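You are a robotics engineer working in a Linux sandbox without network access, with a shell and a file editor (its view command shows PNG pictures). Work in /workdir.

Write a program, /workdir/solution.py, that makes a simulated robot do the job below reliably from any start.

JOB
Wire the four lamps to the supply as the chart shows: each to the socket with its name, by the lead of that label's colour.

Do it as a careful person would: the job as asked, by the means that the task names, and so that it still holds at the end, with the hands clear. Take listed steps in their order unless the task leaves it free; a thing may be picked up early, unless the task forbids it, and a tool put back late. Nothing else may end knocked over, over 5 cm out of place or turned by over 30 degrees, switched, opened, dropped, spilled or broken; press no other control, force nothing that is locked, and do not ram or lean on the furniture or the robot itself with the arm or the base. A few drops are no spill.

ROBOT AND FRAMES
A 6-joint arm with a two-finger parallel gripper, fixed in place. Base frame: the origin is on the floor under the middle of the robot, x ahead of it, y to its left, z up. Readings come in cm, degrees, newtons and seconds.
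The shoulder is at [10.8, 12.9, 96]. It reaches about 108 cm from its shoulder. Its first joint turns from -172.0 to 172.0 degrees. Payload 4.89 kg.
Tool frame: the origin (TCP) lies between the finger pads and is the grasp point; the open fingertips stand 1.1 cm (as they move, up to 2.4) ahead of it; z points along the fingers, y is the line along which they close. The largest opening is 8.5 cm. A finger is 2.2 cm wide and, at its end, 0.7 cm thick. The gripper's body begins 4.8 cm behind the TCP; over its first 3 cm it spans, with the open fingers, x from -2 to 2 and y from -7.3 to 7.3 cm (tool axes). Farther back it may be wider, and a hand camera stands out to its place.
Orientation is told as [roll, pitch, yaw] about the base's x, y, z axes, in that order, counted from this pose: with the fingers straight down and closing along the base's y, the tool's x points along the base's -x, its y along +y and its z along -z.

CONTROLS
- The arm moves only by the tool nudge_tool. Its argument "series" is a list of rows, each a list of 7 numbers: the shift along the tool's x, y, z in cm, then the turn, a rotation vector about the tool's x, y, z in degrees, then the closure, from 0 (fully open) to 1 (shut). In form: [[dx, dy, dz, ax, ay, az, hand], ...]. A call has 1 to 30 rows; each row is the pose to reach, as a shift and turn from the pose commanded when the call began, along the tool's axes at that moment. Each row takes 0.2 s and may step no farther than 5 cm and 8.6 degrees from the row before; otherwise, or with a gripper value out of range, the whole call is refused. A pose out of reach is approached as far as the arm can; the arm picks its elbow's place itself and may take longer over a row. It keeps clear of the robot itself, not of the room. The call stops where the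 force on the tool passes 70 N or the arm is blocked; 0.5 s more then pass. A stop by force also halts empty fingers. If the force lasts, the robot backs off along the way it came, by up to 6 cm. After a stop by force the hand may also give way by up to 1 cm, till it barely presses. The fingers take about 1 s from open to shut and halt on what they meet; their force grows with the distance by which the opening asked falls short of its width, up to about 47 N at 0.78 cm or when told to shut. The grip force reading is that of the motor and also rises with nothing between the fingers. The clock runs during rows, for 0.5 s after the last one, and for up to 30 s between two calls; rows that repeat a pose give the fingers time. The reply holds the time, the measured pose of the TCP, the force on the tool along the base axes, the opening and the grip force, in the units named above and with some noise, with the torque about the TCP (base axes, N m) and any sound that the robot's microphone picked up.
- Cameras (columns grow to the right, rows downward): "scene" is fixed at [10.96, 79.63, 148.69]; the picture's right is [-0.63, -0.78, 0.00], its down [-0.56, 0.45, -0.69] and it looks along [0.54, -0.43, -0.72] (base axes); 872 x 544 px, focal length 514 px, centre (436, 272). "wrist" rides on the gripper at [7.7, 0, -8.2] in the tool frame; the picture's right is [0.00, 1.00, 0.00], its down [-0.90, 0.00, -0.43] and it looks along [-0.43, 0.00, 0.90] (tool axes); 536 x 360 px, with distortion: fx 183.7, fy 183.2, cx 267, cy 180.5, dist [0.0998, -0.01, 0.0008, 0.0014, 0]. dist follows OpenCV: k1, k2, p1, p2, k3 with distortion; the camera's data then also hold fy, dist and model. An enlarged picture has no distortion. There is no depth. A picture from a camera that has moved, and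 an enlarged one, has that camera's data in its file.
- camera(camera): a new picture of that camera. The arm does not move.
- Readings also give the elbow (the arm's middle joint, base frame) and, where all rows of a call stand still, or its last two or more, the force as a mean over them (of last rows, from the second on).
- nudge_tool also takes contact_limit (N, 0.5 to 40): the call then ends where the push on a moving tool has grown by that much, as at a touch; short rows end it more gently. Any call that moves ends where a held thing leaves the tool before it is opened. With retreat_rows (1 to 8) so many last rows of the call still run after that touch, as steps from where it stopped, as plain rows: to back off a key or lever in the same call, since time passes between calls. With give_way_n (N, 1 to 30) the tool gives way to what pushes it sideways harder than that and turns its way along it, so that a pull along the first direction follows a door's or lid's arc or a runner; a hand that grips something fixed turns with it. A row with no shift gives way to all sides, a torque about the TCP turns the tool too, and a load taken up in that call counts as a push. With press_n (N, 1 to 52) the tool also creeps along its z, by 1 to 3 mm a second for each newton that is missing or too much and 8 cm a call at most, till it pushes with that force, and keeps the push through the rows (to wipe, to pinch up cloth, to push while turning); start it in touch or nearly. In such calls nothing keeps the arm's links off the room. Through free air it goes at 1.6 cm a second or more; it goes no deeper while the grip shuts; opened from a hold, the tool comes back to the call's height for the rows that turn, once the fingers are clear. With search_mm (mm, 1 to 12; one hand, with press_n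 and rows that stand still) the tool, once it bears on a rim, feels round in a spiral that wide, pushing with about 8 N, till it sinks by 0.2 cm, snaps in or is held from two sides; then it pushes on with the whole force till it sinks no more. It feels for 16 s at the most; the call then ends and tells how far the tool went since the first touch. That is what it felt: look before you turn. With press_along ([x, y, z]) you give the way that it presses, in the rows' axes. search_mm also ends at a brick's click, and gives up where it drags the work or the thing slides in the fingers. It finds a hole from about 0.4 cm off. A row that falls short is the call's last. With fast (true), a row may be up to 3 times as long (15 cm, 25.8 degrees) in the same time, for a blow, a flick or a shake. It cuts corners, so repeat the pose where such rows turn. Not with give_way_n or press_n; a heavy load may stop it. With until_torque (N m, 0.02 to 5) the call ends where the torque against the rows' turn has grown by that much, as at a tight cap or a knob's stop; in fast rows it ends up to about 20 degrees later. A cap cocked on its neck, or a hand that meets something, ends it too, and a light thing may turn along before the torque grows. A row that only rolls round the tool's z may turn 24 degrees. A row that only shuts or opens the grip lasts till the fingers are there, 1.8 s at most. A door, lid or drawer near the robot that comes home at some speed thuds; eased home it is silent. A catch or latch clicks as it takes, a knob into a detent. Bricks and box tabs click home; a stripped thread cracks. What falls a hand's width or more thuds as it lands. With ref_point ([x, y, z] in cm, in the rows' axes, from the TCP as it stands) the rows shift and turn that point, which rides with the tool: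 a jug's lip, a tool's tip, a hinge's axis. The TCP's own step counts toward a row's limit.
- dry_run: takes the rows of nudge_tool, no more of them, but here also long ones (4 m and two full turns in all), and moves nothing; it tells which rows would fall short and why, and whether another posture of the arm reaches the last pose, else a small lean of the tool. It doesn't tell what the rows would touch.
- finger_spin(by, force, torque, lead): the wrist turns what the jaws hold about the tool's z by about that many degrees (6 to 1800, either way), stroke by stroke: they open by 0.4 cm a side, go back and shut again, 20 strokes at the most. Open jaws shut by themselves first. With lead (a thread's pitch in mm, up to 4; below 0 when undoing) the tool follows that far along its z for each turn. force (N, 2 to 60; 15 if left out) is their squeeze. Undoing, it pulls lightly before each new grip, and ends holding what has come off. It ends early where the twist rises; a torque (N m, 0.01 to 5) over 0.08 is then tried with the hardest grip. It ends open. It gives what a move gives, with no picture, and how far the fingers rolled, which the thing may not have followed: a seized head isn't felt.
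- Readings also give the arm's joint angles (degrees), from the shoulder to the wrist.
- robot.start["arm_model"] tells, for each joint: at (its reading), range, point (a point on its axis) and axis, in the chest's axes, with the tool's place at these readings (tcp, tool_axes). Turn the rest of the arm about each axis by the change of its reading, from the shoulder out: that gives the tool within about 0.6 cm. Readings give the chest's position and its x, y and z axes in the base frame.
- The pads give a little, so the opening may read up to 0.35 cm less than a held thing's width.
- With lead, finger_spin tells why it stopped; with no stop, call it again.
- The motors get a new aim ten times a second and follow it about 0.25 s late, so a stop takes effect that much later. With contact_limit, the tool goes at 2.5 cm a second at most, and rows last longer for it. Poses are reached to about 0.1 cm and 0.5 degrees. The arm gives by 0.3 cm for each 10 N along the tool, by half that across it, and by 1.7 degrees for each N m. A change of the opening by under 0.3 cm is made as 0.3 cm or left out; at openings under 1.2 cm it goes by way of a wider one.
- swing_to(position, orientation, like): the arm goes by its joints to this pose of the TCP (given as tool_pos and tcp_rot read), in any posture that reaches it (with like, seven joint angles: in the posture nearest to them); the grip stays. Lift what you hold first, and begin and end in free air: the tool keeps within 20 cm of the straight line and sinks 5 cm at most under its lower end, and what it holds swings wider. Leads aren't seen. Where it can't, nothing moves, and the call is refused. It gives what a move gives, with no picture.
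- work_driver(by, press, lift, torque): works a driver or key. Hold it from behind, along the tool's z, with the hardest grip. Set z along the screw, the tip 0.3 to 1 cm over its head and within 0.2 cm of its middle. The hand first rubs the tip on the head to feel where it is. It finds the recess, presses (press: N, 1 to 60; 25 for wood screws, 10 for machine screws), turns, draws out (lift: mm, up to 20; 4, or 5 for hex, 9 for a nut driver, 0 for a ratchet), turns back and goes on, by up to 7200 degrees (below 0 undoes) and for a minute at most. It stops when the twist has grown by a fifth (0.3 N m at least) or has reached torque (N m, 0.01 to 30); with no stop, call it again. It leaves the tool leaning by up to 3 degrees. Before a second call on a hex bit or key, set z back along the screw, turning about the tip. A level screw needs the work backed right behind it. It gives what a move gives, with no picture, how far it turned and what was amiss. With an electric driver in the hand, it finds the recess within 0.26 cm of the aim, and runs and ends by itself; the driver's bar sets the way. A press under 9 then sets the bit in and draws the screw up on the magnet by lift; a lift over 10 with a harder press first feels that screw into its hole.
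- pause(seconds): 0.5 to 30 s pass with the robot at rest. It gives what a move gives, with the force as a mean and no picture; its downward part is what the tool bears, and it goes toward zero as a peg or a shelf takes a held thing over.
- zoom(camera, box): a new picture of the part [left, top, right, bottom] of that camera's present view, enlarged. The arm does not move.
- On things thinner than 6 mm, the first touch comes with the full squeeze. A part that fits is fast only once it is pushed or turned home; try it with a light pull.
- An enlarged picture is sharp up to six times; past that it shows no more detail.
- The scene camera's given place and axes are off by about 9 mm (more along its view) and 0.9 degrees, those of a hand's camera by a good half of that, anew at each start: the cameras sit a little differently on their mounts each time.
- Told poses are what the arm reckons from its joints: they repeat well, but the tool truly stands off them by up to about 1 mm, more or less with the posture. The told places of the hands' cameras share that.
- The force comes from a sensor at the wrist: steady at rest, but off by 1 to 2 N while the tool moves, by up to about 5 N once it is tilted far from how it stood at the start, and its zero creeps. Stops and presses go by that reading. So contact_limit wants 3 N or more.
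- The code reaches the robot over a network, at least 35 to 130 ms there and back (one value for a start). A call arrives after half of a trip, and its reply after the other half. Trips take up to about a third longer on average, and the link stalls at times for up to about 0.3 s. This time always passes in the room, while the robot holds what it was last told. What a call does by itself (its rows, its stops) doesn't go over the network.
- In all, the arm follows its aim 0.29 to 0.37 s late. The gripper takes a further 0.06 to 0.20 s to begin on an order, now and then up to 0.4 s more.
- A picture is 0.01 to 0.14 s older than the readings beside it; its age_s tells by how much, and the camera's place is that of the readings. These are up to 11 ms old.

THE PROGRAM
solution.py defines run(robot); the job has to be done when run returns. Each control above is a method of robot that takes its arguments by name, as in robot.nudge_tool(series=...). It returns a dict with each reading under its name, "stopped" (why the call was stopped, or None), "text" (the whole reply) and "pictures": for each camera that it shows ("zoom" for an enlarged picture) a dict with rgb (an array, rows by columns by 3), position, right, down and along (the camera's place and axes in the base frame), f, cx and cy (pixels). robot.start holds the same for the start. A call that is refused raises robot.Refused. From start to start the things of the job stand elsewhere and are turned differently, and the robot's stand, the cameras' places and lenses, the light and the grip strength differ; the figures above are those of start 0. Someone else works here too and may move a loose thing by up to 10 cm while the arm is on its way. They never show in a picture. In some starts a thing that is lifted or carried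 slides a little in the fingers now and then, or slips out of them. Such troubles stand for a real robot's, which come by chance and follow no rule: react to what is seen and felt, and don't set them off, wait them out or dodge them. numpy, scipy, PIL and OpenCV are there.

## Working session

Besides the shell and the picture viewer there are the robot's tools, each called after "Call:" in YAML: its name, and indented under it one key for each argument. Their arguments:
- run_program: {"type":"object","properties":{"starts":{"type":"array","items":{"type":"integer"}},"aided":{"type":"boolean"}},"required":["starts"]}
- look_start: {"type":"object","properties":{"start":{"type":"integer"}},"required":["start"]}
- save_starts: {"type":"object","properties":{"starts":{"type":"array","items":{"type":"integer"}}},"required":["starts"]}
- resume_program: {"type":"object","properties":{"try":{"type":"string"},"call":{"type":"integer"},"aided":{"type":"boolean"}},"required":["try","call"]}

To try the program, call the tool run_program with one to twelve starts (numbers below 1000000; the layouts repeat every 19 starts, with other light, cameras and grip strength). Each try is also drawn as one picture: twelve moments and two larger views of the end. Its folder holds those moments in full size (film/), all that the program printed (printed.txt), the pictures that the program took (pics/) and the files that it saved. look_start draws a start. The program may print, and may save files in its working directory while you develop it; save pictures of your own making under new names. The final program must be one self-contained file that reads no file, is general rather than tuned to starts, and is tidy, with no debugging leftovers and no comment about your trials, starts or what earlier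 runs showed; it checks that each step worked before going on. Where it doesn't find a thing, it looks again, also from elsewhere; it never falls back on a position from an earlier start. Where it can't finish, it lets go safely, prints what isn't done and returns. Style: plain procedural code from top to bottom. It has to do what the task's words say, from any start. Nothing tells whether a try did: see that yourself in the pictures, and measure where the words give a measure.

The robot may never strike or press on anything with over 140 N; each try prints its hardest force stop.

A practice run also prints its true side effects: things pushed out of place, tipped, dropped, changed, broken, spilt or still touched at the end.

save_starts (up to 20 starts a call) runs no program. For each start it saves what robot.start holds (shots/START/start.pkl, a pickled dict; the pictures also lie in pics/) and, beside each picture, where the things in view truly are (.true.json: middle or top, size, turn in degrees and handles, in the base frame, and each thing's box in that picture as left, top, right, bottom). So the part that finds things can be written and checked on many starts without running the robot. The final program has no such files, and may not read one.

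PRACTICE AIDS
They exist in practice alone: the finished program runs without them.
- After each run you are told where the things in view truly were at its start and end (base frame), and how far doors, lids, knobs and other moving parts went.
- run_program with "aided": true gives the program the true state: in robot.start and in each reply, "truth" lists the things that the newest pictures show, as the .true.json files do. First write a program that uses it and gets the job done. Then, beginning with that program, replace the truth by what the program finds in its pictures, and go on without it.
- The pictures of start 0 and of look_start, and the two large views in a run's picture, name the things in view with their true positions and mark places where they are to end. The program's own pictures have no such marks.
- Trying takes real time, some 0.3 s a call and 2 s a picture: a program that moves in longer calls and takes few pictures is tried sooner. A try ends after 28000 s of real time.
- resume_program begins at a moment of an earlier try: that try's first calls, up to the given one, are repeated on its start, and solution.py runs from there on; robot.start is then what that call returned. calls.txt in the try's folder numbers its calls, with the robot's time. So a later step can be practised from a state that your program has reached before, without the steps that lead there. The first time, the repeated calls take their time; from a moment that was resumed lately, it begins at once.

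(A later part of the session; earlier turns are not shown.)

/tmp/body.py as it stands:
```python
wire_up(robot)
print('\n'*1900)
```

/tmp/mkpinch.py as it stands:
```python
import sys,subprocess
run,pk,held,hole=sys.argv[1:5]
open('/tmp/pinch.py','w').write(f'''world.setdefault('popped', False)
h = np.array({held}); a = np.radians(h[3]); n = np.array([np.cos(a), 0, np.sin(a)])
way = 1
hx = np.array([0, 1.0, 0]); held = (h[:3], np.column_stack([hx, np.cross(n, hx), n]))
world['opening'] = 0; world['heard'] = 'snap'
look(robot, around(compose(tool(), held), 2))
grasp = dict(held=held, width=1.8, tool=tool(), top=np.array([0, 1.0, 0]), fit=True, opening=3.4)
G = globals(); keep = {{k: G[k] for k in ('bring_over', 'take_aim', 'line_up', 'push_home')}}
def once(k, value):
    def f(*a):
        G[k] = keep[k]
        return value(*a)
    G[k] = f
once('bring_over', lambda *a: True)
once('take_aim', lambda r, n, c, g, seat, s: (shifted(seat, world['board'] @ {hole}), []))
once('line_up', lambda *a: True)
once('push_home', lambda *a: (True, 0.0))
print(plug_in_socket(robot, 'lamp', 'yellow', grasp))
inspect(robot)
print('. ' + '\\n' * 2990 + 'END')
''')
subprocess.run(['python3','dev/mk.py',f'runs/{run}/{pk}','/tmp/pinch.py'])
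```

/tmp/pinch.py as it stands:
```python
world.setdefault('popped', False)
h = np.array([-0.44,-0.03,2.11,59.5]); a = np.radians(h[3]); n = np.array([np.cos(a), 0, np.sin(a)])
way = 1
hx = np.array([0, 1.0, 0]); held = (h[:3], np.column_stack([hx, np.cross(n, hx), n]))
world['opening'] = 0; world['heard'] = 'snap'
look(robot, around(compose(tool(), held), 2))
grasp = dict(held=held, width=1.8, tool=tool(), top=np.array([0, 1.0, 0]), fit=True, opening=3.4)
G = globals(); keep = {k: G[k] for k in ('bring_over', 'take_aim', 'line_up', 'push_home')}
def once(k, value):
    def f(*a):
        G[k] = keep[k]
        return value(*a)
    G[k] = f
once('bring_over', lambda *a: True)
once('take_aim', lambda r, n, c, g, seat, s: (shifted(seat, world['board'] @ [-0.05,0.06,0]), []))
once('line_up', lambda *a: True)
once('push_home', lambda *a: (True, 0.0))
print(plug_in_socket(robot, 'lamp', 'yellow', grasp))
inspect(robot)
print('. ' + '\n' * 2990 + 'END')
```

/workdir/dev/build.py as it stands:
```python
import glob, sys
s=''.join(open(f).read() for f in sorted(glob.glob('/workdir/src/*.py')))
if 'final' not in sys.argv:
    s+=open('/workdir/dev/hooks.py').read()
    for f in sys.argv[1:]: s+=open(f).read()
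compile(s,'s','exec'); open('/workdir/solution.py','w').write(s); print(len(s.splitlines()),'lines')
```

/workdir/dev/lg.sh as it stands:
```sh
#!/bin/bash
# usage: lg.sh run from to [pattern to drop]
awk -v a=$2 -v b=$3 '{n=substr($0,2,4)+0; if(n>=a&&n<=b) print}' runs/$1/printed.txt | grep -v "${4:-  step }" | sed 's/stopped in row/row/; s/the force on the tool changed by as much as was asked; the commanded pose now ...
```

```bash
cd /workdir && cat src/e_find.py src/f_plan.py; cat dev/hooks.py 2>/dev/null | head -120; ls dev
```

```text
# ---------------------------------------------------------------- finding the strips and the plugs

def adopt_strips(strips):
    supply = strips["supply"]
    origin = strip_point(supply, 0.0, STRIPS["supply"]["reach"], -STRIPS["supply"]["height"])
    world.update(strips=strips, board=turned(UP * supply["yaw"]), origin=origin, bench=origin[2])


def on_board(u, v, height=0.0):
    """A point told from the bench under the middle of the supply's sockets."""
    return world["origin"] + np.stack(np.broadcast_arrays(u, v, height), -1) @ world["board"].T


def in_board(points):
    return (points - world["origin"]) @ world["board"]


def facing_robot():
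    return world["strips"]["supply"]["yaw"] - 90


def all_labels():
    return np.vstack([label_corners(name, strip, colour) for name, strip in world["strips"].items() for colour in HUES])


def rough_strips(robot):
    """Guesses at the strips, from parts of the scene picture and then from the hand camera's sweep."""
    size = np.array(robot.start["pictures"]["scene"]["rgb"].shape[1::-1])
    for x, y in [(0.5, 0.5), (0.5, 0.65), (0.5, 0.35), *product((0.3, 0.7), (0.25, 0.5, 0.75))]:
        yield find_strips(enlarged(robot, "scene", [*size * [x - 0.25, y - 0.25], *size * [x + 0.25, y + 0.25]]))
    height = robot.start["tool_pos"][2] + 8
    for bearing in (30, 0, 60, -30, -60):
        place = np.r_[world["shoulder"][:2], height] + 55 * heading(bearing)
        follow(robot, [raised(tool(), height), (place, tool_axes(bearing + 180, 10))])
        yield find_strips(look(robot, tool()[0] + 15 * CORNERS * [1, 1, 0] - 25 * UP))


def find_board(robot):
    """Find both strips, look at them from several sides, and fit them and the camera's mount."""
    for strips in rough_strips(robot):
        if strips is None:
            continue
        adopt_strips(strips)
        above = first_reachable((looking_at(on_board(0, 11, 3), 34, facing_robot(), slant)
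                                 for slant in range(20, -30, -10)), 1.0)
        if above is None:
            continue
        above = raised(above, robot.start["tool_pos"][2])
        follow(robot, [raised(tool(), above[0][2]), above])
        strips = find_strips(look(robot, on_board(np.array([-24, 24]), np.array([-9, 16]), 4)))
        if strips is None:
            continue
        adopt_strips(strips)
        views, labels = [], all_labels()
        for turn, slant, distance in ((0, 25, 30), (75, 0, 27), (0, -12, 27), (-75, 0, 27), (0, 38, 25)):
            pose = first_reachable(looking_at(on_board(0, 5, 4), distance, facing_robot() + turn, slant - less)
                                   for less in range(0, 32, 4))
            if pose and follow(robot, [pose], holds=3):
                views.append(look(robot, labels + 0.2 * (labels - labels.mean(0)), False))
        if len(views) > 3 and calibrate(views) < 0.5:
            adopt_strips(world["strips"])
            return True
        world["mount"] = np.zeros(6)
    return False


def survey(robot, colour, attempt):
    """Look over the bench. Gives the places of that colour's loose plugs, and notes what lies about."""
    u, v = np.meshgrid(np.arange(-60, 60, 0.125), np.arange(-18, 30, 0.125))
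    grid = on_board(u, v, BODY[1])
    over = (0, -20, 20)[attempt % 3]
    pose = first_reachable((camera_at(on_board(over, -2 - back, 45), facing_robot(), 5 - back)
                            for back in range(0, 30, 3)), 0.5)
    if not (pose and travel(robot, pose)):
        return []
    wanted, coloured = np.zeros(u.shape, np.uint8), np.zeros(u.shape, np.uint8)
    for left, right in ((-60, over), (over, 60)):
        view = look(robot, on_board(np.array([left - 2, right + 2] * 2), np.array([-16, -16, 22, 22])))
        pixels, half = project(view, grid).astype(np.float32), (u >= left) & (u < right)
        for chart, mask in ((wanted, loose_mask(view, colour)), (coloured, layer(view, "any") > 0.25)):
            chart[half] = cv2.remap(mask.astype(np.float32), pixels, None, cv2.INTER_LINEAR)[half] > 0.5
    bodies = broad_parts(wanted, coloured, 8, 1.15 if attempt < 3 else 0.85)
    world["lying"] = grid[::4, ::4][(cv2.dilate(coloured & ~wanted | bodies, disc(3)) > 0)[::4, ::4]]
    spots = [middle for middle, hull in patches(bodies, 1.2 * 64) if cv2.contourArea(hull.astype(np.float32)) < 24 * 64]
    places = [on_board(u[0, 0] + x / 8, v[0, 0] + y / 8, BODY[1]) for x, y in spots]
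    return sorted(places, key=lambda place: np.linalg.norm((in_board(place) - [0, -6, 0]) * [1, 1.3, 0]))


def study(robot, colour, near):
    """Look at a plug from three sides. Gives its pose or None, and the spots beside it that other plugs take up."""
    poses = [viewpoint(near, ahead, aside) for ahead, aside in ((4, -16), (-18, 0), (4, 16))]
    poses = [pose for pose in poses if pose is not None]
    if poses and np.linalg.norm(poses[-1][0] - tool()[0]) < np.linalg.norm(poses[0][0] - tool()[0]):
        poses.reverse()
    views = [look(robot, near + CORNERS * [4.5, 4.5, 2] + UP) for pose in poses if travel(robot, pose)]
    plug = plug_in(views, colour, near)
    return plug, plug and neighbours(views, plug)


# ---------------------------------------------------------------- choosing grasps and places

def seated_pose(name, colour, way=1):
    along = way * heading(world["strips"][name]["yaw"])
    return socket_of(name, colour) + BODY[2] * UP, np.column_stack([along, np.cross(-UP, along), -UP])


def anchor_of(colour):
    """The socket in which one end of that lead is seated, or None."""
    return next((socket_of(name, colour) for name in STRIPS if (name, colour) in world["seated"]), None)


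def way_in(name, colour, held, tail):
    """Which way round a plug, held so in the tool, can go into its socket; None if neither.
    The camera has to see the label, and is best kept away from tail, where the cord runs to."""
    ways = []
    for way in (1, -1):
        at, axes = compose(seated_pose(name, colour, way), inverse(held))
        camera_side = unit(axes @ EYE * [1, 1, 0])
        if camera_side @ world["board"][:, 1] < 0.5 and reachable(at, axes) and reachable(at + 6 * UP, axes):
            room, height = clearances(at + 0.45 * UP, axes, 2 * BODY[0])
            if room > 0.2 and height > 1:
                ways.append((camera_side @ (tail - at), way))
    return min(ways)[1] if ways else None


def hand_on(middle, nose, top, half_height, slant):
    """Tool poses that take plugs from their top side, the fingers slanted toward the nose and the pads
    ending short of the body's front."""
    sin, cos = np.sin(np.radians(slant))[..., None], np.cos(np.radians(slant))[..., None]
    x, z = nose * cos + top * sin, nose * sin - top * cos
    tip = middle + nose * (BODY[2] - 0.3 - PAD * cos) + top * (PAD * np.abs(sin) - half_height - 0.3)
    return tip - TIP * z, np.stack([x, np.cross(z, x), z], -1)


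def grasps(plug, slants, flips):
    """The grasps of a plug that the arm reaches and that have room, the best first."""
    side, sign, yaw, roll, slant, flip, play = np.array(list(product(
        (0, 1), (1, -1), (0, -12, 12), (0, -15, 15, -30, 30), slants, flips, (1.6, 0.7)))).T
    side = side.astype(int)
    own_top = sign[:, None] * np.eye(3)[1 - side]
    settled = plug[1] @ turned(yaw[:, None] * own_top) @ turned(np.outer(roll, UP))
    top = np.einsum("nij,nj->ni", settled, own_top)
    at, axes = hand_on(plug[0], settled[..., 2], top, BODY[1 - side, None], slant)
    axes[..., :2] *= flip[:, None, None]
    low = np.clip(placed(plug, np.vstack([CORNERS * BODY, PLUG_TIP + CORNERS * NOSE * [1, 1, 0]]))[:, 2].min()
                  - world["bench"], -0.15, 0.05)
    cost = (np.abs(yaw) / 10 + np.abs(roll) / 14 + np.abs(slant - slants[0]) / 12 + 0.5 * side
            + 1.2 * (flip < 0) + 1.0 * (play < 1))
    found = []
    for width, spare in product(2 * BODY[:2], (1.6, 0.7)):
        pick = np.flatnonzero((2 * BODY[side] == width) & (play == spare) & reachable(at + 3.5 * UP, axes))
        if spare < 1:
            pick = pick[np.abs(yaw[pick]) + np.abs(roll[pick]) < 16]
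        lift = np.maximum(low + 0.13 - clearances(at[pick], axes[pick], width + spare)[1], 0)
        lift /= np.maximum(top[pick, 2], 0.05)
        there = at[pick] + lift[:, None] * top[pick]
        room = np.min([clearances(there + rise * UP, axes[pick], width + spare)[0] for rise in (0, 1.5, 3.5)], 0)
        for i, place, up, free in zip(pick, there, lift, room):
            if up < 0.8 and free > 0.08:
                pose = place, axes[i]
                found.append({"cost": cost[i] + 4 * max(up - 0.45, 0) + 3 * max(0.6 - free, 0), "tool": pose,
                              "held": compose(inverse(pose), (plug[0], settled[i])), "top": own_top[i],
                              "width": width, "opening": width + spare})
    return sorted(found, key=lambda grasp: grasp["cost"])


def choose_grasp(name, colour, plug, failed, moves):
    """The best grasp unlike those that failed: one fit to plug in with, else one to move the plug with.
    The more often the plug has been moved, the less slant will do."""
    def fresh(grasp):
        return all(np.linalg.norm(grasp["tool"][0] - at) > 1.5 or turn_between(grasp["tool"][1], axes) > 10
                   for at, axes in failed)

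    for grasp in grasps(plug, SLANTS[:3 + (moves > 0) + (moves > 2)], (1,))[:60]:
        if grasp["cost"] < 4 and fresh(grasp) and way_in(name, colour, grasp["held"], plug[0]):
            return {**grasp, "fit": True}
    return next(({**grasp, "fit": False} for grasp in grasps(plug, (10, -10, -25, 30, 50), (1, -1)) if fresh(grasp)),
                None)


def pinch_way(plug, taken):
    """Tool poses that come down on a plug's nose or sleeve, draw it away from its neighbours or else ahead,
    and lower it; None if there is no room. Beside a wall the hand leans, turns or stays a little higher."""
    ends = (-1,) if np.any((taken[:, 0] > 1.4) & (np.abs(taken[:, 1]) < 1.5)) else (1, -1)
    shifts = [(1, -3.5 * side) for side in np.sign(blocking(taken)[:1, 1])] + [(5, 0), (4, 3), (4, -3)]
    end, rank, turn, yaw, lean, rise = np.array(list(product(
        ends, range(len(shifts)), (0, 180), (0, -20, 20), (0, -15, 15), (0, 0.35)))).T
    shift, head = (shifts @ level_axes(plug))[rank.astype(int)], azimuth(plug[1][:, 2]) + yaw
    axes = turned(lean[:, None] * heading(head)) @ turned(np.outer(head + turn, UP)) @ tool_axes(0, 0)
    tip = plug[0] + np.outer(end * (BODY[2] + PAD + 0.2), plug[1][:, 2])
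    over = np.maximum(tip[:, 2] - 0.8 - world["bench"], 0)
    tip[:, 2] = world["bench"] + 0.2 + over + np.maximum(rise, np.abs(lean) / 45)
    at = tip - TIP * axes[..., 2]
    at = np.stack([at - 3 * axes[..., 2], at, at + 0.4 * UP, at + shift + 0.4 * UP,
                   at + shift + np.outer(np.minimum(0.8 - over, 0.4), UP)])
    axes = np.broadcast_to(axes, (len(at), *axes.shape))
    room = clearances(at, axes, PINCH)[0][:-1].min(0)
    cost = (np.abs(yaw) / 20 + np.abs(lean) / 15 + 3 * rise + 0.4 * rank - 0.6 * end + 10 * np.maximum(0.2 - room, 0)
            + np.maximum(3 - room_at(plug[0] + shift), 0))
    good = np.flatnonzero(reachable(at, axes).all(0) & (room > -0.2))
    if not len(good):
        return None
    best = good[np.argmin(cost[good])]
    return list(zip(at[:, best], axes[:, best]))


def awkwardness(middle, nose, half_height):
    """For plugs lying so: 0 if there is room to take them with the best slant, and more for less slant."""
    cost = np.full(len(middle), 6.0)
    for slant, penalty in ((SLANTS[3], 3), (SLANTS[2], 1), (SLANTS[0], 0)):
        at, axes = hand_on(middle + 0.45 * UP, nose, UP, half_height, np.full(len(middle), slant))
        room, height = clearances(at, axes, 3.4)
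        cost[reachable(at + 3.5 * UP, axes, 1.0) & (room > 0.3) & (height > -0.5)] = penalty
    return cost


def resting_place(colour, grasp, tried, farthest):
    """The tool pose that lays a held plug on free bench near where it lay, fit to be taken with slanted fingers,
    or None. A seated cord keeps the plug within farthest of its socket and springs it round to point away."""
    plug, anchor = compose(grasp["tool"], grasp["held"]), anchor_of(colour)
    u, v, turn = np.array(list(product(np.arange(-39, 40, 1.5), np.arange(-11, 6, 2.0), range(-120, 121, 15)))).T
    half_height = abs(grasp["top"] @ BODY)
    middle, nose = on_board(u, v, half_height), heading(facing_robot() + turn)
    cost = np.linalg.norm(middle - plug[0], axis=1) / 12 + np.maximum(-9 - v, 0) / 4
    if anchor is None:
        cost += angle_between(nose, (middle - plug[0] + 15 * plug[1][:, 2]) * [1, 1, 0]) / 25
        settled, lying = middle - 1.2 * nose, turn
    else:
        pull = (middle - anchor) * [1, 1, 0]
        distance, bearing = np.linalg.norm(pull, axis=1), (azimuth(pull) - facing_robot() + 180) % 360 - 180
        cost += np.abs(0.6 * bearing - turn) / 12 + np.maximum(27 - distance, 0) / 4 + 99 * (distance > farthest)
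        settled, lying = middle, 0.8 * bearing
    for place in tried:
        cost += 1.5 * (np.linalg.norm(middle - place, axis=1) < 3)
    if len(world["lying"]):
        cost += np.maximum(4 - cKDTree(world["lying"]).query(middle)[0], 0)
    own = np.column_stack([np.cross(grasp["top"], UP), grasp["top"], UP])
    axes = np.stack([np.cross(UP, nose), np.broadcast_to(UP, nose.shape), nose], -1) @ own.T @ grasp["held"][1].T
    at = middle - axes @ grasp["held"][0]
    good = np.flatnonzero(reachable(at + 3 * UP, axes) & (room_at(middle) > 3.5) & (cost < 50))
    good = good[np.argsort(cost[good])[:1200]]
    room, height = clearances(at[good], axes[good], 3.4)
    good = good[(room > 1.0) & (height > -1.0)]
    if not len(good):
        return None
    for off in (-12, 0, 12):
        cost[good] += 0.5 * awkwardness(settled[good], heading(facing_robot() + lying[good] + off), half_height)
    best = good[np.argmin(cost[good])]
    return at[best] + UP * max(0.1 - clearances(at[best], axes[best], 2.0)[1], 0), axes[best]


# ================= development only =================
import pickle as _pk, time as _tm
np.set_printoptions(precision=2, suppress=True, linewidth=200)
_D = {'calls': 0, 'n': 0, 'depth': 0, 'truth': None}
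class _Proxy:
    def __init__(s, r): s._r = r; s.start = r.start; s.Refused = r.Refused
    def __getattr__(s, k):
        f = getattr(s._r, k)
        def g(**kw):
            r = f(**kw); _D['calls'] += 1
            if r.get('truth') is not None: _D['truth'] = r['truth']
            if r.get('stopped') or r.get('heard'): _say('  !', k, r.get('stopped'), r.get('heard'), 'F', r.get('contact_force'), 'w', r.get('grip_width'), 'at', _uv(np.array(r['tool_pos'])) if 'origin' in world else '')
            return r
        return g
_let_go = let_go
def let_go(robot, opening):
    _let_go(robot, opening)
    robot.zoom(camera='scene', box=_box(robot))
def _box(robot):
    if 'scene' not in robot.start['pictures']: return [200., 100., 700., 412.]
    c = project(view_of(robot.start['pictures']['scene']), on_board(0, 4, 10)); c = np.clip(c, [200, 125], [671, 418])
    return [float(x) for x in (c[0] - 200, c[1] - 125, c[0] + 200, c[1] + 125)]
def _say(*a): print(f"[{_D['calls']:4d} {world.get('reply', {}).get('t', 0):6.1f}]", *a)
def _uv(p): return ((p - world['origin']) @ world['board']).round(2)
def _plug(p):
    n = p[1][:, 2] @ world['board']
    return f"{_uv(p[0])} head {(azimuth(n) + 270) % 360 - 180:.0f} down {-np.degrees(np.arcsin(n[2])):.0f} roll {np.degrees(np.arctan2(abs(p[1][2, 0]), abs(p[1][2, 1]))):.0f}"
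def _held(h):
    n = h[1][:, 2]; a = np.degrees(np.arctan2(n[2], n[0]))
    gap = BODY[2] - max((np.array([s * PAD, 0, TIP]) - h[0]) @ n for s in (1, -1))
    return f"{h[0].round(3)} a {a:.1f} yaw {np.degrees(np.arcsin(n[1])):.1f} gap {gap:.2f}"
def _strip(a):
    if isinstance(a, dict) and 'rgb' in a: return {k: v for k, v in a.items() if k not in ('rgb', 'maps')}
    if isinstance(a, (list, tuple)): return type(a)(_strip(b) for b in a)
    return None if isinstance(a, _Proxy) else a
def _state(): return {k: (_strip(v) if k != 'reply' else {a: b for a, b in v.items() if a != 'pictures'}) for k, v in world.items()}
def _wrap(name, after=None, save=False, before=None):
    f = globals()[name]
    def g(*a):
        if before: _say(name, before(*a))
        blob = _pk.dumps((_strip(a), _state())) if save else None
        t = _tm.process_time(); r = f(*a); t = _tm.process_time() - t
        if save:
            with open(f"d{_D['calls']:04d}_{name}.pkl", 'wb') as o: o.write(blob)
        if after: _say(name, '->', after(r, *a), f'({t:.1f}s)' if t > 1 else '')
        return r
    globals()[name] = g
_enlarged = enlarged
def enlarged(robot, camera, box):
    v = _enlarged(robot, camera, box); v['id'] = _D['calls']; return v
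def _truth(colour, p):
    T = [t for t in (_D['truth'] or []) if t['name'] == colour + ' plug']
    if not T: return ''
    t = min(T, key=lambda t: np.linalg.norm(t['centre'] - p[0]))
    return f" | err {(p[0] - t['centre']) @ world['board']} tilt {t.get('tilt')}"
_fit = fit_plug
def fit_plug(views, colour, plug, *a, **k):
    r = _fit(views, colour, plug, *a, **k)
    _D['fit'] = r[1]
    if len(views) == 1:
        _say('    fit', views[0].get('id'), 'moved', (r[0][0] - plug[0]) @ world['board'], f"{turn_between(r[0][1], plug[1]):.1f}deg", np.array(list(r[1].values())), _truth(colour, r[0]))
        with open(f"d{_D['calls']:04d}_fit.pkl", 'wb') as o: _pk.dump((_strip((views, colour, plug, a, k, r)), _state()), o)
    return r
_step = step
def step(robot, shift, holds=2):
    r = _step(robot, shift, holds)
    _say('      step', shift @ world['board'], 'at', _uv(tool()[0]), 'F', force() @ world['board'], r['grip_width']); return r
_wrap('calibrate', lambda r, *a: f"{r:.2f} {world['mount']} {[(s['middle'], round(s['yaw'], 2)) for s in world['strips'].values()]}", True)
_wrap('survey', lambda r, *a: [_uv(p)[:2].round(1).tolist() for p in r])
_wrap('plug_in', lambda r, v, c, n: r and _plug(r) + _truth(c, r), True)
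_wrap('draw_out', lambda r, _, p, t: f"APART {r if r is None else _uv(r)} {len(t)}")
_wrap('choose_grasp', lambda r, *a: r and f"fit {r['fit']} cost {r['cost']:.1f} w {r['width']} open {r['opening']:.1f} held {_held(r['held'])}", True)
_wrap('take', lambda r, *a: f"{r} width {world['reply']['grip_width']}")
_wrap('pose_in_hand', lambda r, v, c, h: f"{_held(r[0])} borne {r[1]:.1f} est tilt {angle_between(compose(v['tool'], r[0])[1][:, 2], -UP):.1f}" + _truth(c, compose(v['tool'], r[0])), True)
_wrap('resting_place', lambda r, c, g, *a: r and _plug(compose(r, g['held'])), True)
_wrap('socket_seen', lambda r, v, n, c: None if r is None else (r - socket_of(n, c)) @ world['board'], True)
_wrap('take_aim', lambda r, _, n, c, g, *a: _held(g['held']) + f" tip {(placed(g['held'], PLUG_TIP)).round(3)}")
_wrap('cords_at', lambda r, v, n, c: f"CORDS {r}" if r else '-')
_wrap('sweep', lambda r, *a: f"SWEPT at {_uv(tool()[0])}")
_wrap('stays_down', lambda r, *a: 'down' if r else 'RISES')
_wrap('bring_over', lambda r, *a: f"{r} at {_uv(tool()[0])}")
_follow = follow
def follow(robot, poses, *a, **k):
    r = _follow(robot, poses, *a, **k)
    if not r and 'origin' in world and not world['reply'].get('stopped'): _say('  ! fell short', _uv(tool()[0]), 'for', _uv(poses[-1][0]), f"{turn_between(tool()[1], poses[-1][1]):.1f}", world['reply']['joint angles'])
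    return r
_wrap('come_clear', lambda r, *a: f"at {_uv(tool()[0])}")
_wrap('inspect', lambda r, *a: f"open {open_sockets()}", True)
_wrap('line_up', lambda r, _, p, h, n: f"err {(placed(compose(tool(), h), 2.3 * UP) - placed(p, 2.3 * UP)) @ world['board']} {turn_between(compose(tool(), h)[1], p[1]):.1f}")
_wrap('press', lambda r, *a: f"{'snap' in world['heard']} {r:.2f}")
_wrap('connect', lambda r, _, n, c: f"======= {n} {c} {(n, c) in world['seated']}", True, lambda _, n, c: f"======= {n} {c}")
_run = run
def run(robot):
    _run(_Proxy(robot))
    print('\n' * 2990 + 'END open: ' + str(open_sockets() if 'strips' in world else None))
aimtab.py
build.py
cal0.pkl
cal1.py
cal2.py
cal3.py
cordtest.py
draw.py
e1.py
e10.py
e11.py
e12.py
e2.py
e3.py
e4.py
e5.py
e6.py
e7.py
e8.py
e9.py
grid.py
hist.py
holes.py
holes2.py
hooks.py
layouts.pkl
lg.sh
lib0.py
load.py
loops.py
m0.png
m1.png
m2.png
m3.png
m4.png
mk.py
mont.py
one.py
pics.py
reach.py
reach2.py
rebuild.py
rest.py
restmap.py
rp.py
src_bak1
src_bak2
src_bak3
src_bak4
src_bak5
src_bak6
src_bak7
sub.py
sum.sh
t.py
t1.py
t2.py
tr.py
v.png
w102.pkl
world_011_start0.pkl
world_011_start19.pkl
```

```bash
cd /workdir && dev/lg.sh 043_start143 325 560 | head -90; python3 - <<'E'
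from PIL import Image
import glob
fs=['runs/046_start143/pics/%s_zoom.png'%k for k in (391,394,402,406,407)]+['runs/046_start143/film/11_667s.png']
ims=[Image.open(f).convert('RGB').resize((640,430)) for f in fs]
W=Image.new('RGB',(1920,860))
for i,m in enumerate(ims): W.paste(m,((i%3)*640,(i//3)*430))
W.save('dev/v.png')
E
```

```text
[ 326  615.8] press -> False 1.00 
[ 328  616.9] pose_in_hand -> [-0.39 -0.02  2.06] a 58.9 yaw 0.1 gap 0.21 borne 4.7 est tilt 1.2 
[ 333  622.2] pose_in_hand -> [-0.43 -0.03  2.09] a 59.5 yaw 0.0 gap 0.23 borne 4.8 est tilt 0.8 
[ 333  622.2] socket_seen -> [-0.05  0.06  0.  ] 
[ 334  623.7] cords_at -> - 
[ 334  623.7] take_aim -> [-0.44 -0.03  2.11] a 59.5 yaw 0.0 gap 0.24 tip [ 0.73 -0.03  4.09] 
[ 336  626.9] line_up -> err [-0.01  0.02 -0.03] 0.6 
[ 343  634.4]   ! nudge_tool None snap F [-3.7, -3.1, 18.3] w 1.8 at [-11.99  11.15   6.26]
[ 346  639.3] press -> True 0.00 
[ 352  662.2] come_clear -> at [-16.15  -9.83  29.99] 
[ 352  662.2] connect -> ======= lamp yellow True (14.8s)
[ 352  662.2] connect ======= supply blue
[ 355  664.2] survey -> [[-19.5, -2.6], [-34.1, 9.7]] 
[ 361  671.0] plug_in -> [-19.39  -2.63   0.94] head -15 down 15 roll 1 (2.1s)
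[ 361  671.0] choose_grasp -> fit True cost 0.5 w 1.8 open 3.4 held [-0.12 -0.    2.08] a 54.0 yaw -0.0 gap 0.30 
[ 363  677.0]     fit 363 moved [ 0.   -0.08  0.01] 1.2deg [1. 1. 1.] 
[ 365  679.7]     fit 365 moved [-0.02  0.01 -0.  ] 0.2deg [1. 1. 1.] 
[ 366  681.5] take -> True width 1.8 
[ 368  682.8] pose_in_hand -> [-0.06 -0.01  2.06] a 55.2 yaw -0.2 gap 0.33 borne 4.6 est tilt 73.5 
[ 370  699.9] pose_in_hand -> [-0.05 -0.02  2.05] a 53.9 yaw -0.1 gap 0.31 borne 4.9 est tilt 1.4 (1.2s)
[ 370  699.9] bring_over -> True at [ 2.99 -1.08 10.55] (1.3s)
[ 375  706.6] pose_in_hand -> [-0.09 -0.01  2.08] a 54.3 yaw 0.1 gap 0.33 borne 4.9 est tilt 0.7 
[ 375  706.6] socket_seen -> [-0.01  0.03  0.  ] 
[ 376  707.7] cords_at -> - 
[ 376  707.7] take_aim -> [-0.11 -0.02  2.12] a 54.3 yaw 0.1 gap 0.35 tip [ 1.23 -0.01  3.99] 
[ 379  712.6] line_up -> err [ 0.02 -0.02 -0.04] 0.4 
[ 385  718.9]   ! nudge_tool None snap F [-0.4, -0.4, 8.4] w 1.8 at [ 3.06 -1.27  7.12]
[ 388  724.0] press -> True -0.01 
[ 394  741.1] come_clear -> at [  2.81 -10.21  30.05] 
[ 394  741.1] connect -> ======= supply blue True (5.9s)
[ 394  741.1] connect ======= lamp blue
[ 397  742.8] survey -> [[-29.1, 10.5]] 
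[ 403  749.6] plug_in -> [-29.06  10.58   0.73] head -72 down 4 roll 2 (1.7s)
[ 403  749.6] choose_grasp -> fit True cost 1.3 w 1.8 open 3.4 held [-0.4  -0.    2.29] a 54.0 yaw 0.0 gap 0.30 
[ 405  756.0]     fit 405 moved [-0.   -0.09 -0.01] 0.5deg [1. 1. 1.] 
[ 407  759.2]     fit 407 moved [0.03 0.   0.01] 0.3deg [1. 1. 1.] 
[ 408  761.1] take -> True width 1.8 
[ 410  762.4] pose_in_hand -> [-0.33 -0.02  2.29] a 53.8 yaw -0.5 gap 0.34 borne 4.9 est tilt 86.7 
[ 413  798.6] pose_in_hand -> [-0.35 -0.03  2.31] a 52.2 yaw -0.4 gap 0.32 borne 4.8 est tilt 1.6 
[ 414  802.9] bring_over -> True at [12.01 10.73  8.28] 
[ 418  806.6] pose_in_hand -> [-0.35 -0.03  2.31] a 51.6 yaw -0.3 gap 0.31 borne 4.7 est tilt 0.4 (1.3s)
[ 418  806.6] socket_seen -> [-0.03  0.09  0.  ] 
[ 419  808.9] cords_at -> - 
[ 419  808.9] take_aim -> [-0.38 -0.04  2.38] a 51.6 yaw -0.3 gap 0.34 tip [ 1.04 -0.05  4.18] (1.3s)
[ 421  812.1] line_up -> err [-0.02  0.01 -0.01] 0.4 
[ 427  818.4]   ! nudge_tool None snap F [0.5, -2.4, 10.9] w 1.8 at [12.   10.77  6.32]
[ 430  823.4] press -> True 0.06 
[ 436  846.0] come_clear -> at [ 15.92 -10.64  30.1 ] 
[ 436  846.0] connect -> ======= lamp blue True (5.6s)
[ 438  847.7]     fit 438 moved [-0.02  0.07 -0.02] 0.7deg [1.   0.17 1.  ] 
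[ 439  847.7]     fit 439 moved [-0.02 -0.01  0.04] 1.3deg [1.   0.67 1.  ] 
[ 440  847.7]     fit 440 moved [-0.04  0.03  0.05] 0.9deg [1.  0.5 1. ] 
[ 441  847.7]     fit 441 moved [-0.09 -0.06  0.44] 2.4deg [1.   0.   0.88] 
[ 442  847.7]     fit 442 moved [-0.02  0.03  0.07] 0.5deg [1. 0. 1.] 
[ 443  847.7]     fit 443 moved [-0.08  0.    0.12] 1.5deg [1. 0. 1.] 
[ 444  847.7]     fit 444 moved [ 0.02 -0.02  0.18] 0.7deg [1. 0. 1.] 
[ 445  847.7]     fit 445 moved [-0.01 -0.04  0.16] 1.2deg [1. 0. 1.] 
[ 447  852.6]     fit 447 moved [-0.08 -0.1   0.36] 2.4deg [1.   0.17 0.86] 
[ 449  855.7]     fit 449 moved [-0.1   0.08  0.27] 2.1deg [1.   0.   0.71] 
[ 449  855.7] inspect -> open [('lamp', 'yellow')] (3.3s)
[ 449  855.7] connect ======= lamp yellow
[ 452  858.4] survey -> [[-13.4, 13.8]] 
[ 458  865.1] plug_in -> [-12.17  12.47   4.96] head 130 down 86 roll 51 (6.3s)
[ 458  865.1] connect -> ======= lamp yellow True (7.3s)
[ 460  874.9]     fit 460 moved [-0.03  0.06 -0.04] 0.6deg [1.   0.33 1.  ] 
[ 461  874.9]     fit 461 moved [-0.04 -0.01  0.04] 1.2deg [1.  0.5 1. ] 
[ 462  874.9]     fit 462 moved [-0.06  0.03  0.04] 0.9deg [1.   0.17 1.  ] 
[ 463  874.9]     fit 463 moved [-0.1  -0.07  0.44] 2.5deg [1. 0. 1.] 
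[ 464  874.9]     fit 464 moved [-0.03  0.02  0.07] 0.4deg [1. 0. 1.] 
[ 465  874.9]     fit 465 moved [-0.09 -0.    0.11] 1.5deg [1. 0. 1.] 
[ 466  874.9]     fit 466 moved [ 0.   -0.02  0.16] 0.9deg [1. 0. 1.] 
[ 467  874.9]     fit 467 moved [-0.02 -0.04  0.14] 1.2deg [1. 0. 1.] 
[ 469  880.5]     fit 469 moved [-0.12 -0.13  0.38] 2.3deg [1.   0.5  0.86] 
[ 471  883.6]     fit 471 moved [-0.08  0.08  0.29] 2.1deg [1.   0.   0.67] 
[ 471  883.6] inspect -> open [('lamp', 'yellow')] (4.1s)
[ 471  883.6] connect ======= lamp yellow
[ 474  886.2] survey -> [[-13.4, 13.8]] 
[ 480  892.9] plug_in -> [-12.18  12.49   4.93] head 129 down 86 roll 52 (2.4s)
[ 480  892.9] connect -> ======= lamp yellow True (3.4s)
[ 482  898.7]     fit 482 moved [-0.02  0.06 -0.04] 0.6deg [1.   0.17 1.  ] 
[ 483  898.7]     fit 483 moved [-0.02 -0.01  0.04] 1.5deg [1.  0.5 1. ] 
[ 484  898.7]     fit 484 moved [-0.04  0.03  0.05] 0.9deg [1.   0.33 1.  ] 
[ 485  898.7]     fit 485 moved [-0.09 -0.06  0.43] 2.6deg [1. 0. 1.] 
[ 486  898.7]     fit 486 moved [-0.02  0.02  0.07] 0.5deg [1. 0. 1.] 
[ 487  898.7]     fit 487 moved [-0.08  0.    0.11] 1.4deg [1. 0. 1.] 
[ 488  898.7]     fit 488 moved [ 0.02 -0.02  0.16] 0.8deg [1. 0. 1.] 
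[ 489  898.7]     fit 489 moved [-0.01 -0.04  0.15] 1.2deg [1. 0. 1.] 
[ 491  904.0]     fit 491 moved [-0.07 -0.1   0.33] 2.5deg [1.   0.33 0.86] 
[ 493  907.1]     fit 493 moved [-0.1   0.08  0.31] 2.1deg [1.   0.   0.67] 
[ 493  907.1] inspect -> open [('lamp', 'yellow')] (3.4s)
```

View /workdir/dev/v.png

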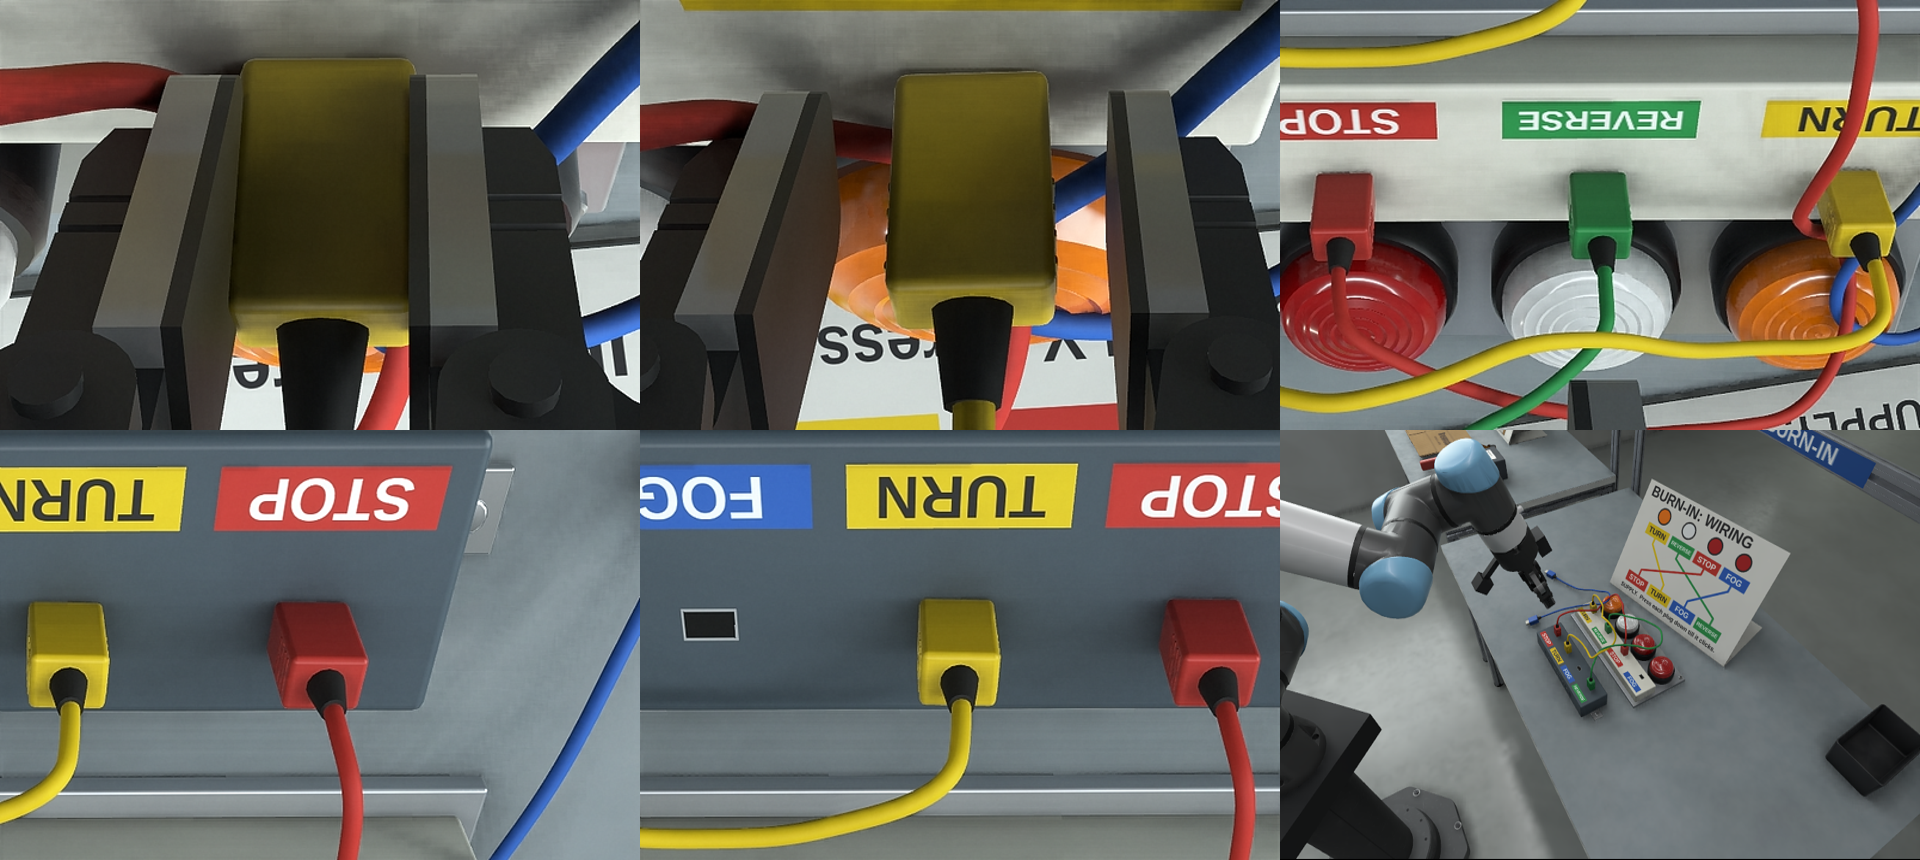

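```bash
cd /workdir && python3 /tmp/mkpinch.py 043_start123 d0314_socket_seen.pkl "[-0.98,0.03,2.5,60]" "[0.01,0.08,0]"; dev/lg.sh 043_start123 305 560 | grep -v "fit 3[4-9]\|fit 40" | head -60; cat dev/mk.py
```

```text
1735 lines
[ 306  564.3] pose_in_hand -> [-0.86  0.03  2.34] a 61.2 yaw 0.1 gap 0.27 borne 4.8 est tilt 89.1 
[ 309  596.4] pose_in_hand -> [-0.91  0.04  2.39] a 60.6 yaw 0.2 gap 0.28 borne 4.6 est tilt 0.5 
[ 310  600.5] bring_over -> True at [-11.91  10.53   8.22] 
[ 314  604.1] pose_in_hand -> [-0.94  0.03  2.42] a 60.0 yaw -0.0 gap 0.27 borne 4.8 est tilt 0.4 
[ 314  604.1] socket_seen -> [0.01 0.08 0.  ] 
[ 315  605.4] cords_at -> - 
[ 315  605.4] take_aim -> [-0.98  0.03  2.5 ] a 60.0 yaw -0.0 gap 0.32 tip [0.17 0.03 4.49] 
[ 316  606.9] line_up -> err [-0.03  0.01  0.04] 0.4 
[ 324  615.5]   ! nudge_tool None snap F [-1.3, 1.1, 25.4] w 1.8 at [-11.84  10.41   6.22]
[ 327  620.3] press -> True -0.05 
[ 333  643.1] come_clear -> at [-16.   -10.55  30.03] 
[ 333  643.1] connect -> ======= lamp yellow True (5.1s)
[ 333  643.1] connect ======= supply blue
[ 336  645.1] survey -> [[-26.7, -6.8], [-31.4, -7.5]] 
[ 342  651.9] plug_in -> [-26.65  -6.77   0.61] head 9 down -0 roll 1 (2.1s)
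[ 342  651.9] choose_grasp -> fit True cost 0.0 w 1.8 open 3.4 held [-0.55  0.    2.23] a 60.0 yaw 0.0 gap 0.30 
[ 347  661.3] take -> True width 1.8 
[ 349  662.6] pose_in_hand -> [-0.63  0.04  2.23] a 60.8 yaw 0.5 gap 0.28 borne 5.0 est tilt 89.4 
[ 351  681.1] pose_in_hand -> [-0.67  0.04  2.25] a 60.1 yaw 0.4 gap 0.26 borne 4.7 est tilt 0.4 
[ 351  681.1] bring_over -> True at [ 3.03 -1.67 10.65] 
[ 356  686.6] pose_in_hand -> [-0.67  0.03  2.26] a 59.4 yaw 0.3 gap 0.26 borne 4.8 est tilt 0.8 
[ 356  686.6] socket_seen -> [-0.01 -0.01  0.  ] 
[ 357  687.9] cords_at -> - 
[ 357  687.9] take_aim -> [-0.66  0.03  2.24] a 59.4 yaw 0.3 gap 0.24 tip [0.51 0.05 4.22] 
[ 364  699.3] line_up -> err [-0.    0.    0.02] 0.5 
[ 370  705.5]   ! nudge_tool None snap F [-1.7, -0.8, 12.4] w 1.8 at [ 3.13 -1.75  7.07]
[ 373  710.4] press -> True 0.02 
[ 379  727.2] come_clear -> at [  2.88 -10.28  29.99] 
[ 379  727.2] connect -> ======= supply blue True (5.1s)
[ 379  727.2] connect ======= lamp blue
[ 382  729.0] survey -> [[-27.0, -7.5]] 
[ 388  736.1] plug_in -> [-26.98  -7.47   0.62] head -56 down -0 roll 0 (2.3s)
[ 388  736.1] choose_grasp -> fit True cost 0.5 w 1.8 open 3.4 held [-0.44 -0.    2.31] a 54.0 yaw -0.0 gap 0.30 
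[ 393  748.1] take -> True width 1.8 
[ 395  749.4] pose_in_hand -> [-0.46  0.02  2.36] a 54.8 yaw -0.6 gap 0.35 borne 5.0 est tilt 89.7 
[ 398  780.7] pose_in_hand -> [-0.46  0.02  2.37] a 53.5 yaw -0.7 gap 0.32 borne 4.7 est tilt 1.2 
[ 399  784.9] bring_over -> True at [12.04 10.65  8.22] 
[ 403  788.5] pose_in_hand -> [-0.53  0.01  2.43] a 53.9 yaw -0.6 gap 0.34 borne 4.7 est tilt 0.5 
[ 403  788.5] socket_seen -> None 
[ 404  789.7] cords_at -> CORDS ['green'] 
[ 404  789.7] take_aim -> [-0.53  0.01  2.43] a 53.9 yaw -0.6 gap 0.34 tip [ 0.83 -0.01  4.29] 
[ 410  802.3] sweep -> SWEPT at [12.01 10.61  7.56] 
[ 415  807.2] pose_in_hand -> [-0.46  0.02  2.36] a 53.5 yaw -0.5 gap 0.31 borne 4.7 est tilt 0.4 (1.3s)
[ 415  807.2] socket_seen -> [-0.01  0.13  0.  ] 
[ 416  809.4] cords_at -> CORDS ['green'] 
[ 416  809.4] take_aim -> [-0.52  0.02  2.49] a 53.5 yaw -0.5 gap 0.38 tip [0.85 0.   4.33] (1.4s)
[ 422  822.0] sweep -> SWEPT at [12.01 10.75  7.64] 
[ 426  825.6] pose_in_hand -> [-0.54  0.02  2.45] a 53.5 yaw -0.4 gap 0.34 borne 4.6 est tilt 0.3 
[ 426  825.6] socket_seen -> [-0.01  0.14  0.  ] 
[ 427  826.8] cords_at -> CORDS ['green'] 
[ 427  826.8] take_aim -> [-0.58  0.02  2.52] a 53.5 yaw -0.4 gap 0.37 tip [0.79 0.01 4.37] 
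[ 428  828.3] line_up -> err [ 0.03 -0.   -0.  ] 0.6 
[ 435  835.6]   ! nudge_tool None snap F [-1.0, -0.8, 17.8] w 1.8 at [12.12 10.6   6.27]
[ 438  840.4] press -> True 0.01 
[ 442  845.0]   ! nudge_tool row 4: LIMIT None F [0.1, 1.1, -0.1] w 3.17 at [14.93 -5.38 11.87]
[ 443  851.8]   ! nudge_tool row 1: LIMIT None F [0.3, 0.5, 0.7] w 3.17 at [15.04 -5.67 11.92]
[ 446  870.0] come_clear -> at [24.02  3.98 29.97] 
[ 446  870.0] connect -> ======= lamp blue True (7.3s)
[ 448  873.3]     fit 448 moved [ 0.    0.06 -0.09] 0.7deg [1.   0.33 1.  ] 
[ 449  873.3]     fit 449 moved [ 0.   -0.01  0.  ] 0.8deg [0.78 0.17 0.5 ] 
# usage: mk.py state.pkl body.py  -> builds an experiment that starts from that state
import pickle,sys,subprocess
st=pickle.load(open(sys.argv[1],'rb'))[1]; st.pop('reply')
head='''

def run(robot):
    robot = _Proxy(robot)
    world.update(_pk.loads(%r))
    world['lens']['rgb'] = np.zeros((360, 536, 3)); world['reply'] = robot.start
'''%pickle.dumps(st)
open('/tmp/exp.py','w').write(head+''.join('    '+l for l in open(sys.argv[2])))
subprocess.run(['python3','/workdir/dev/build.py','/tmp/exp.py'])
```

Call:
resume_program:
  try: "043_start123"
  call: 327

```text
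start 123: the program ran to its end; ended at 799 s after 114 calls; force stops 0; side effects: none; picture: runs/047_start123/film.png
truly, at the start (base frame, cm): blue test lead middle [36.1, 65.6, 74.3]; blue plug middle [26.6, 56.8, 74.7], turned -36.0 degrees; blue plug middle [30.5, 54.0, 74.7], turned -36.0 degrees; red test lead middle [42.4, 53.4, 74.3]; red plug middle [33.3, 46.4, 74.7], turned -63.0 degrees; red plug middle [35.5, 42.1, 74.7], turned -63.0 degrees; green test lead middle [84.8, 40.2, 74.3]; green plug middle [75.0, 31.3, 74.7], turned -14.0 degrees; green plug middle [79.6, 30.1, 74.7], turned -14.0 degrees; yellow test lead middle [77.5, 23.9, 74.3]; yellow plug middle [67.7, 15.6, 74.7], turned -6.0 degrees; yellow plug middle [72.5, 15.2, 74.7], turned -6.0 degrees
truly, at the end (base frame, cm): blue test lead middle [36.1, 65.5, 74.3]; blue plug middle [26.6, 56.8, 74.7], turned -38.0 degrees; blue plug middle [30.5, 54.0, 74.7], turned -36.0 degrees; red test lead middle [55.1, 53.4, 81.5]; red plug middle [47.7, 46.3, 79.5], turned -45.0 degrees; red plug middle [65.8, 46.0, 78.7], turned -43.0 degrees; green test lead middle [67.2, 40.5, 85.8]; green plug middle [60.1, 51.6, 78.7], turned -46.0 degrees; green plug middle [60.5, 33.6, 79.5], turned -45.0 degrees; yellow test lead middle [59.4, 50.8, 85.1]; yellow plug middle [52.0, 42.1, 79.5], turned -44.0 degrees; yellow plug middle [54.5, 57.3, 78.7], turned -46.0 degrees
































































































































































































































































































































































































































































































































































































































































































































































































































































































































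































































































































































































































































































































































































































































































































































































































































































































































































































































































































































































































































































































































































































































































































































































































































































































































































































































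END
```

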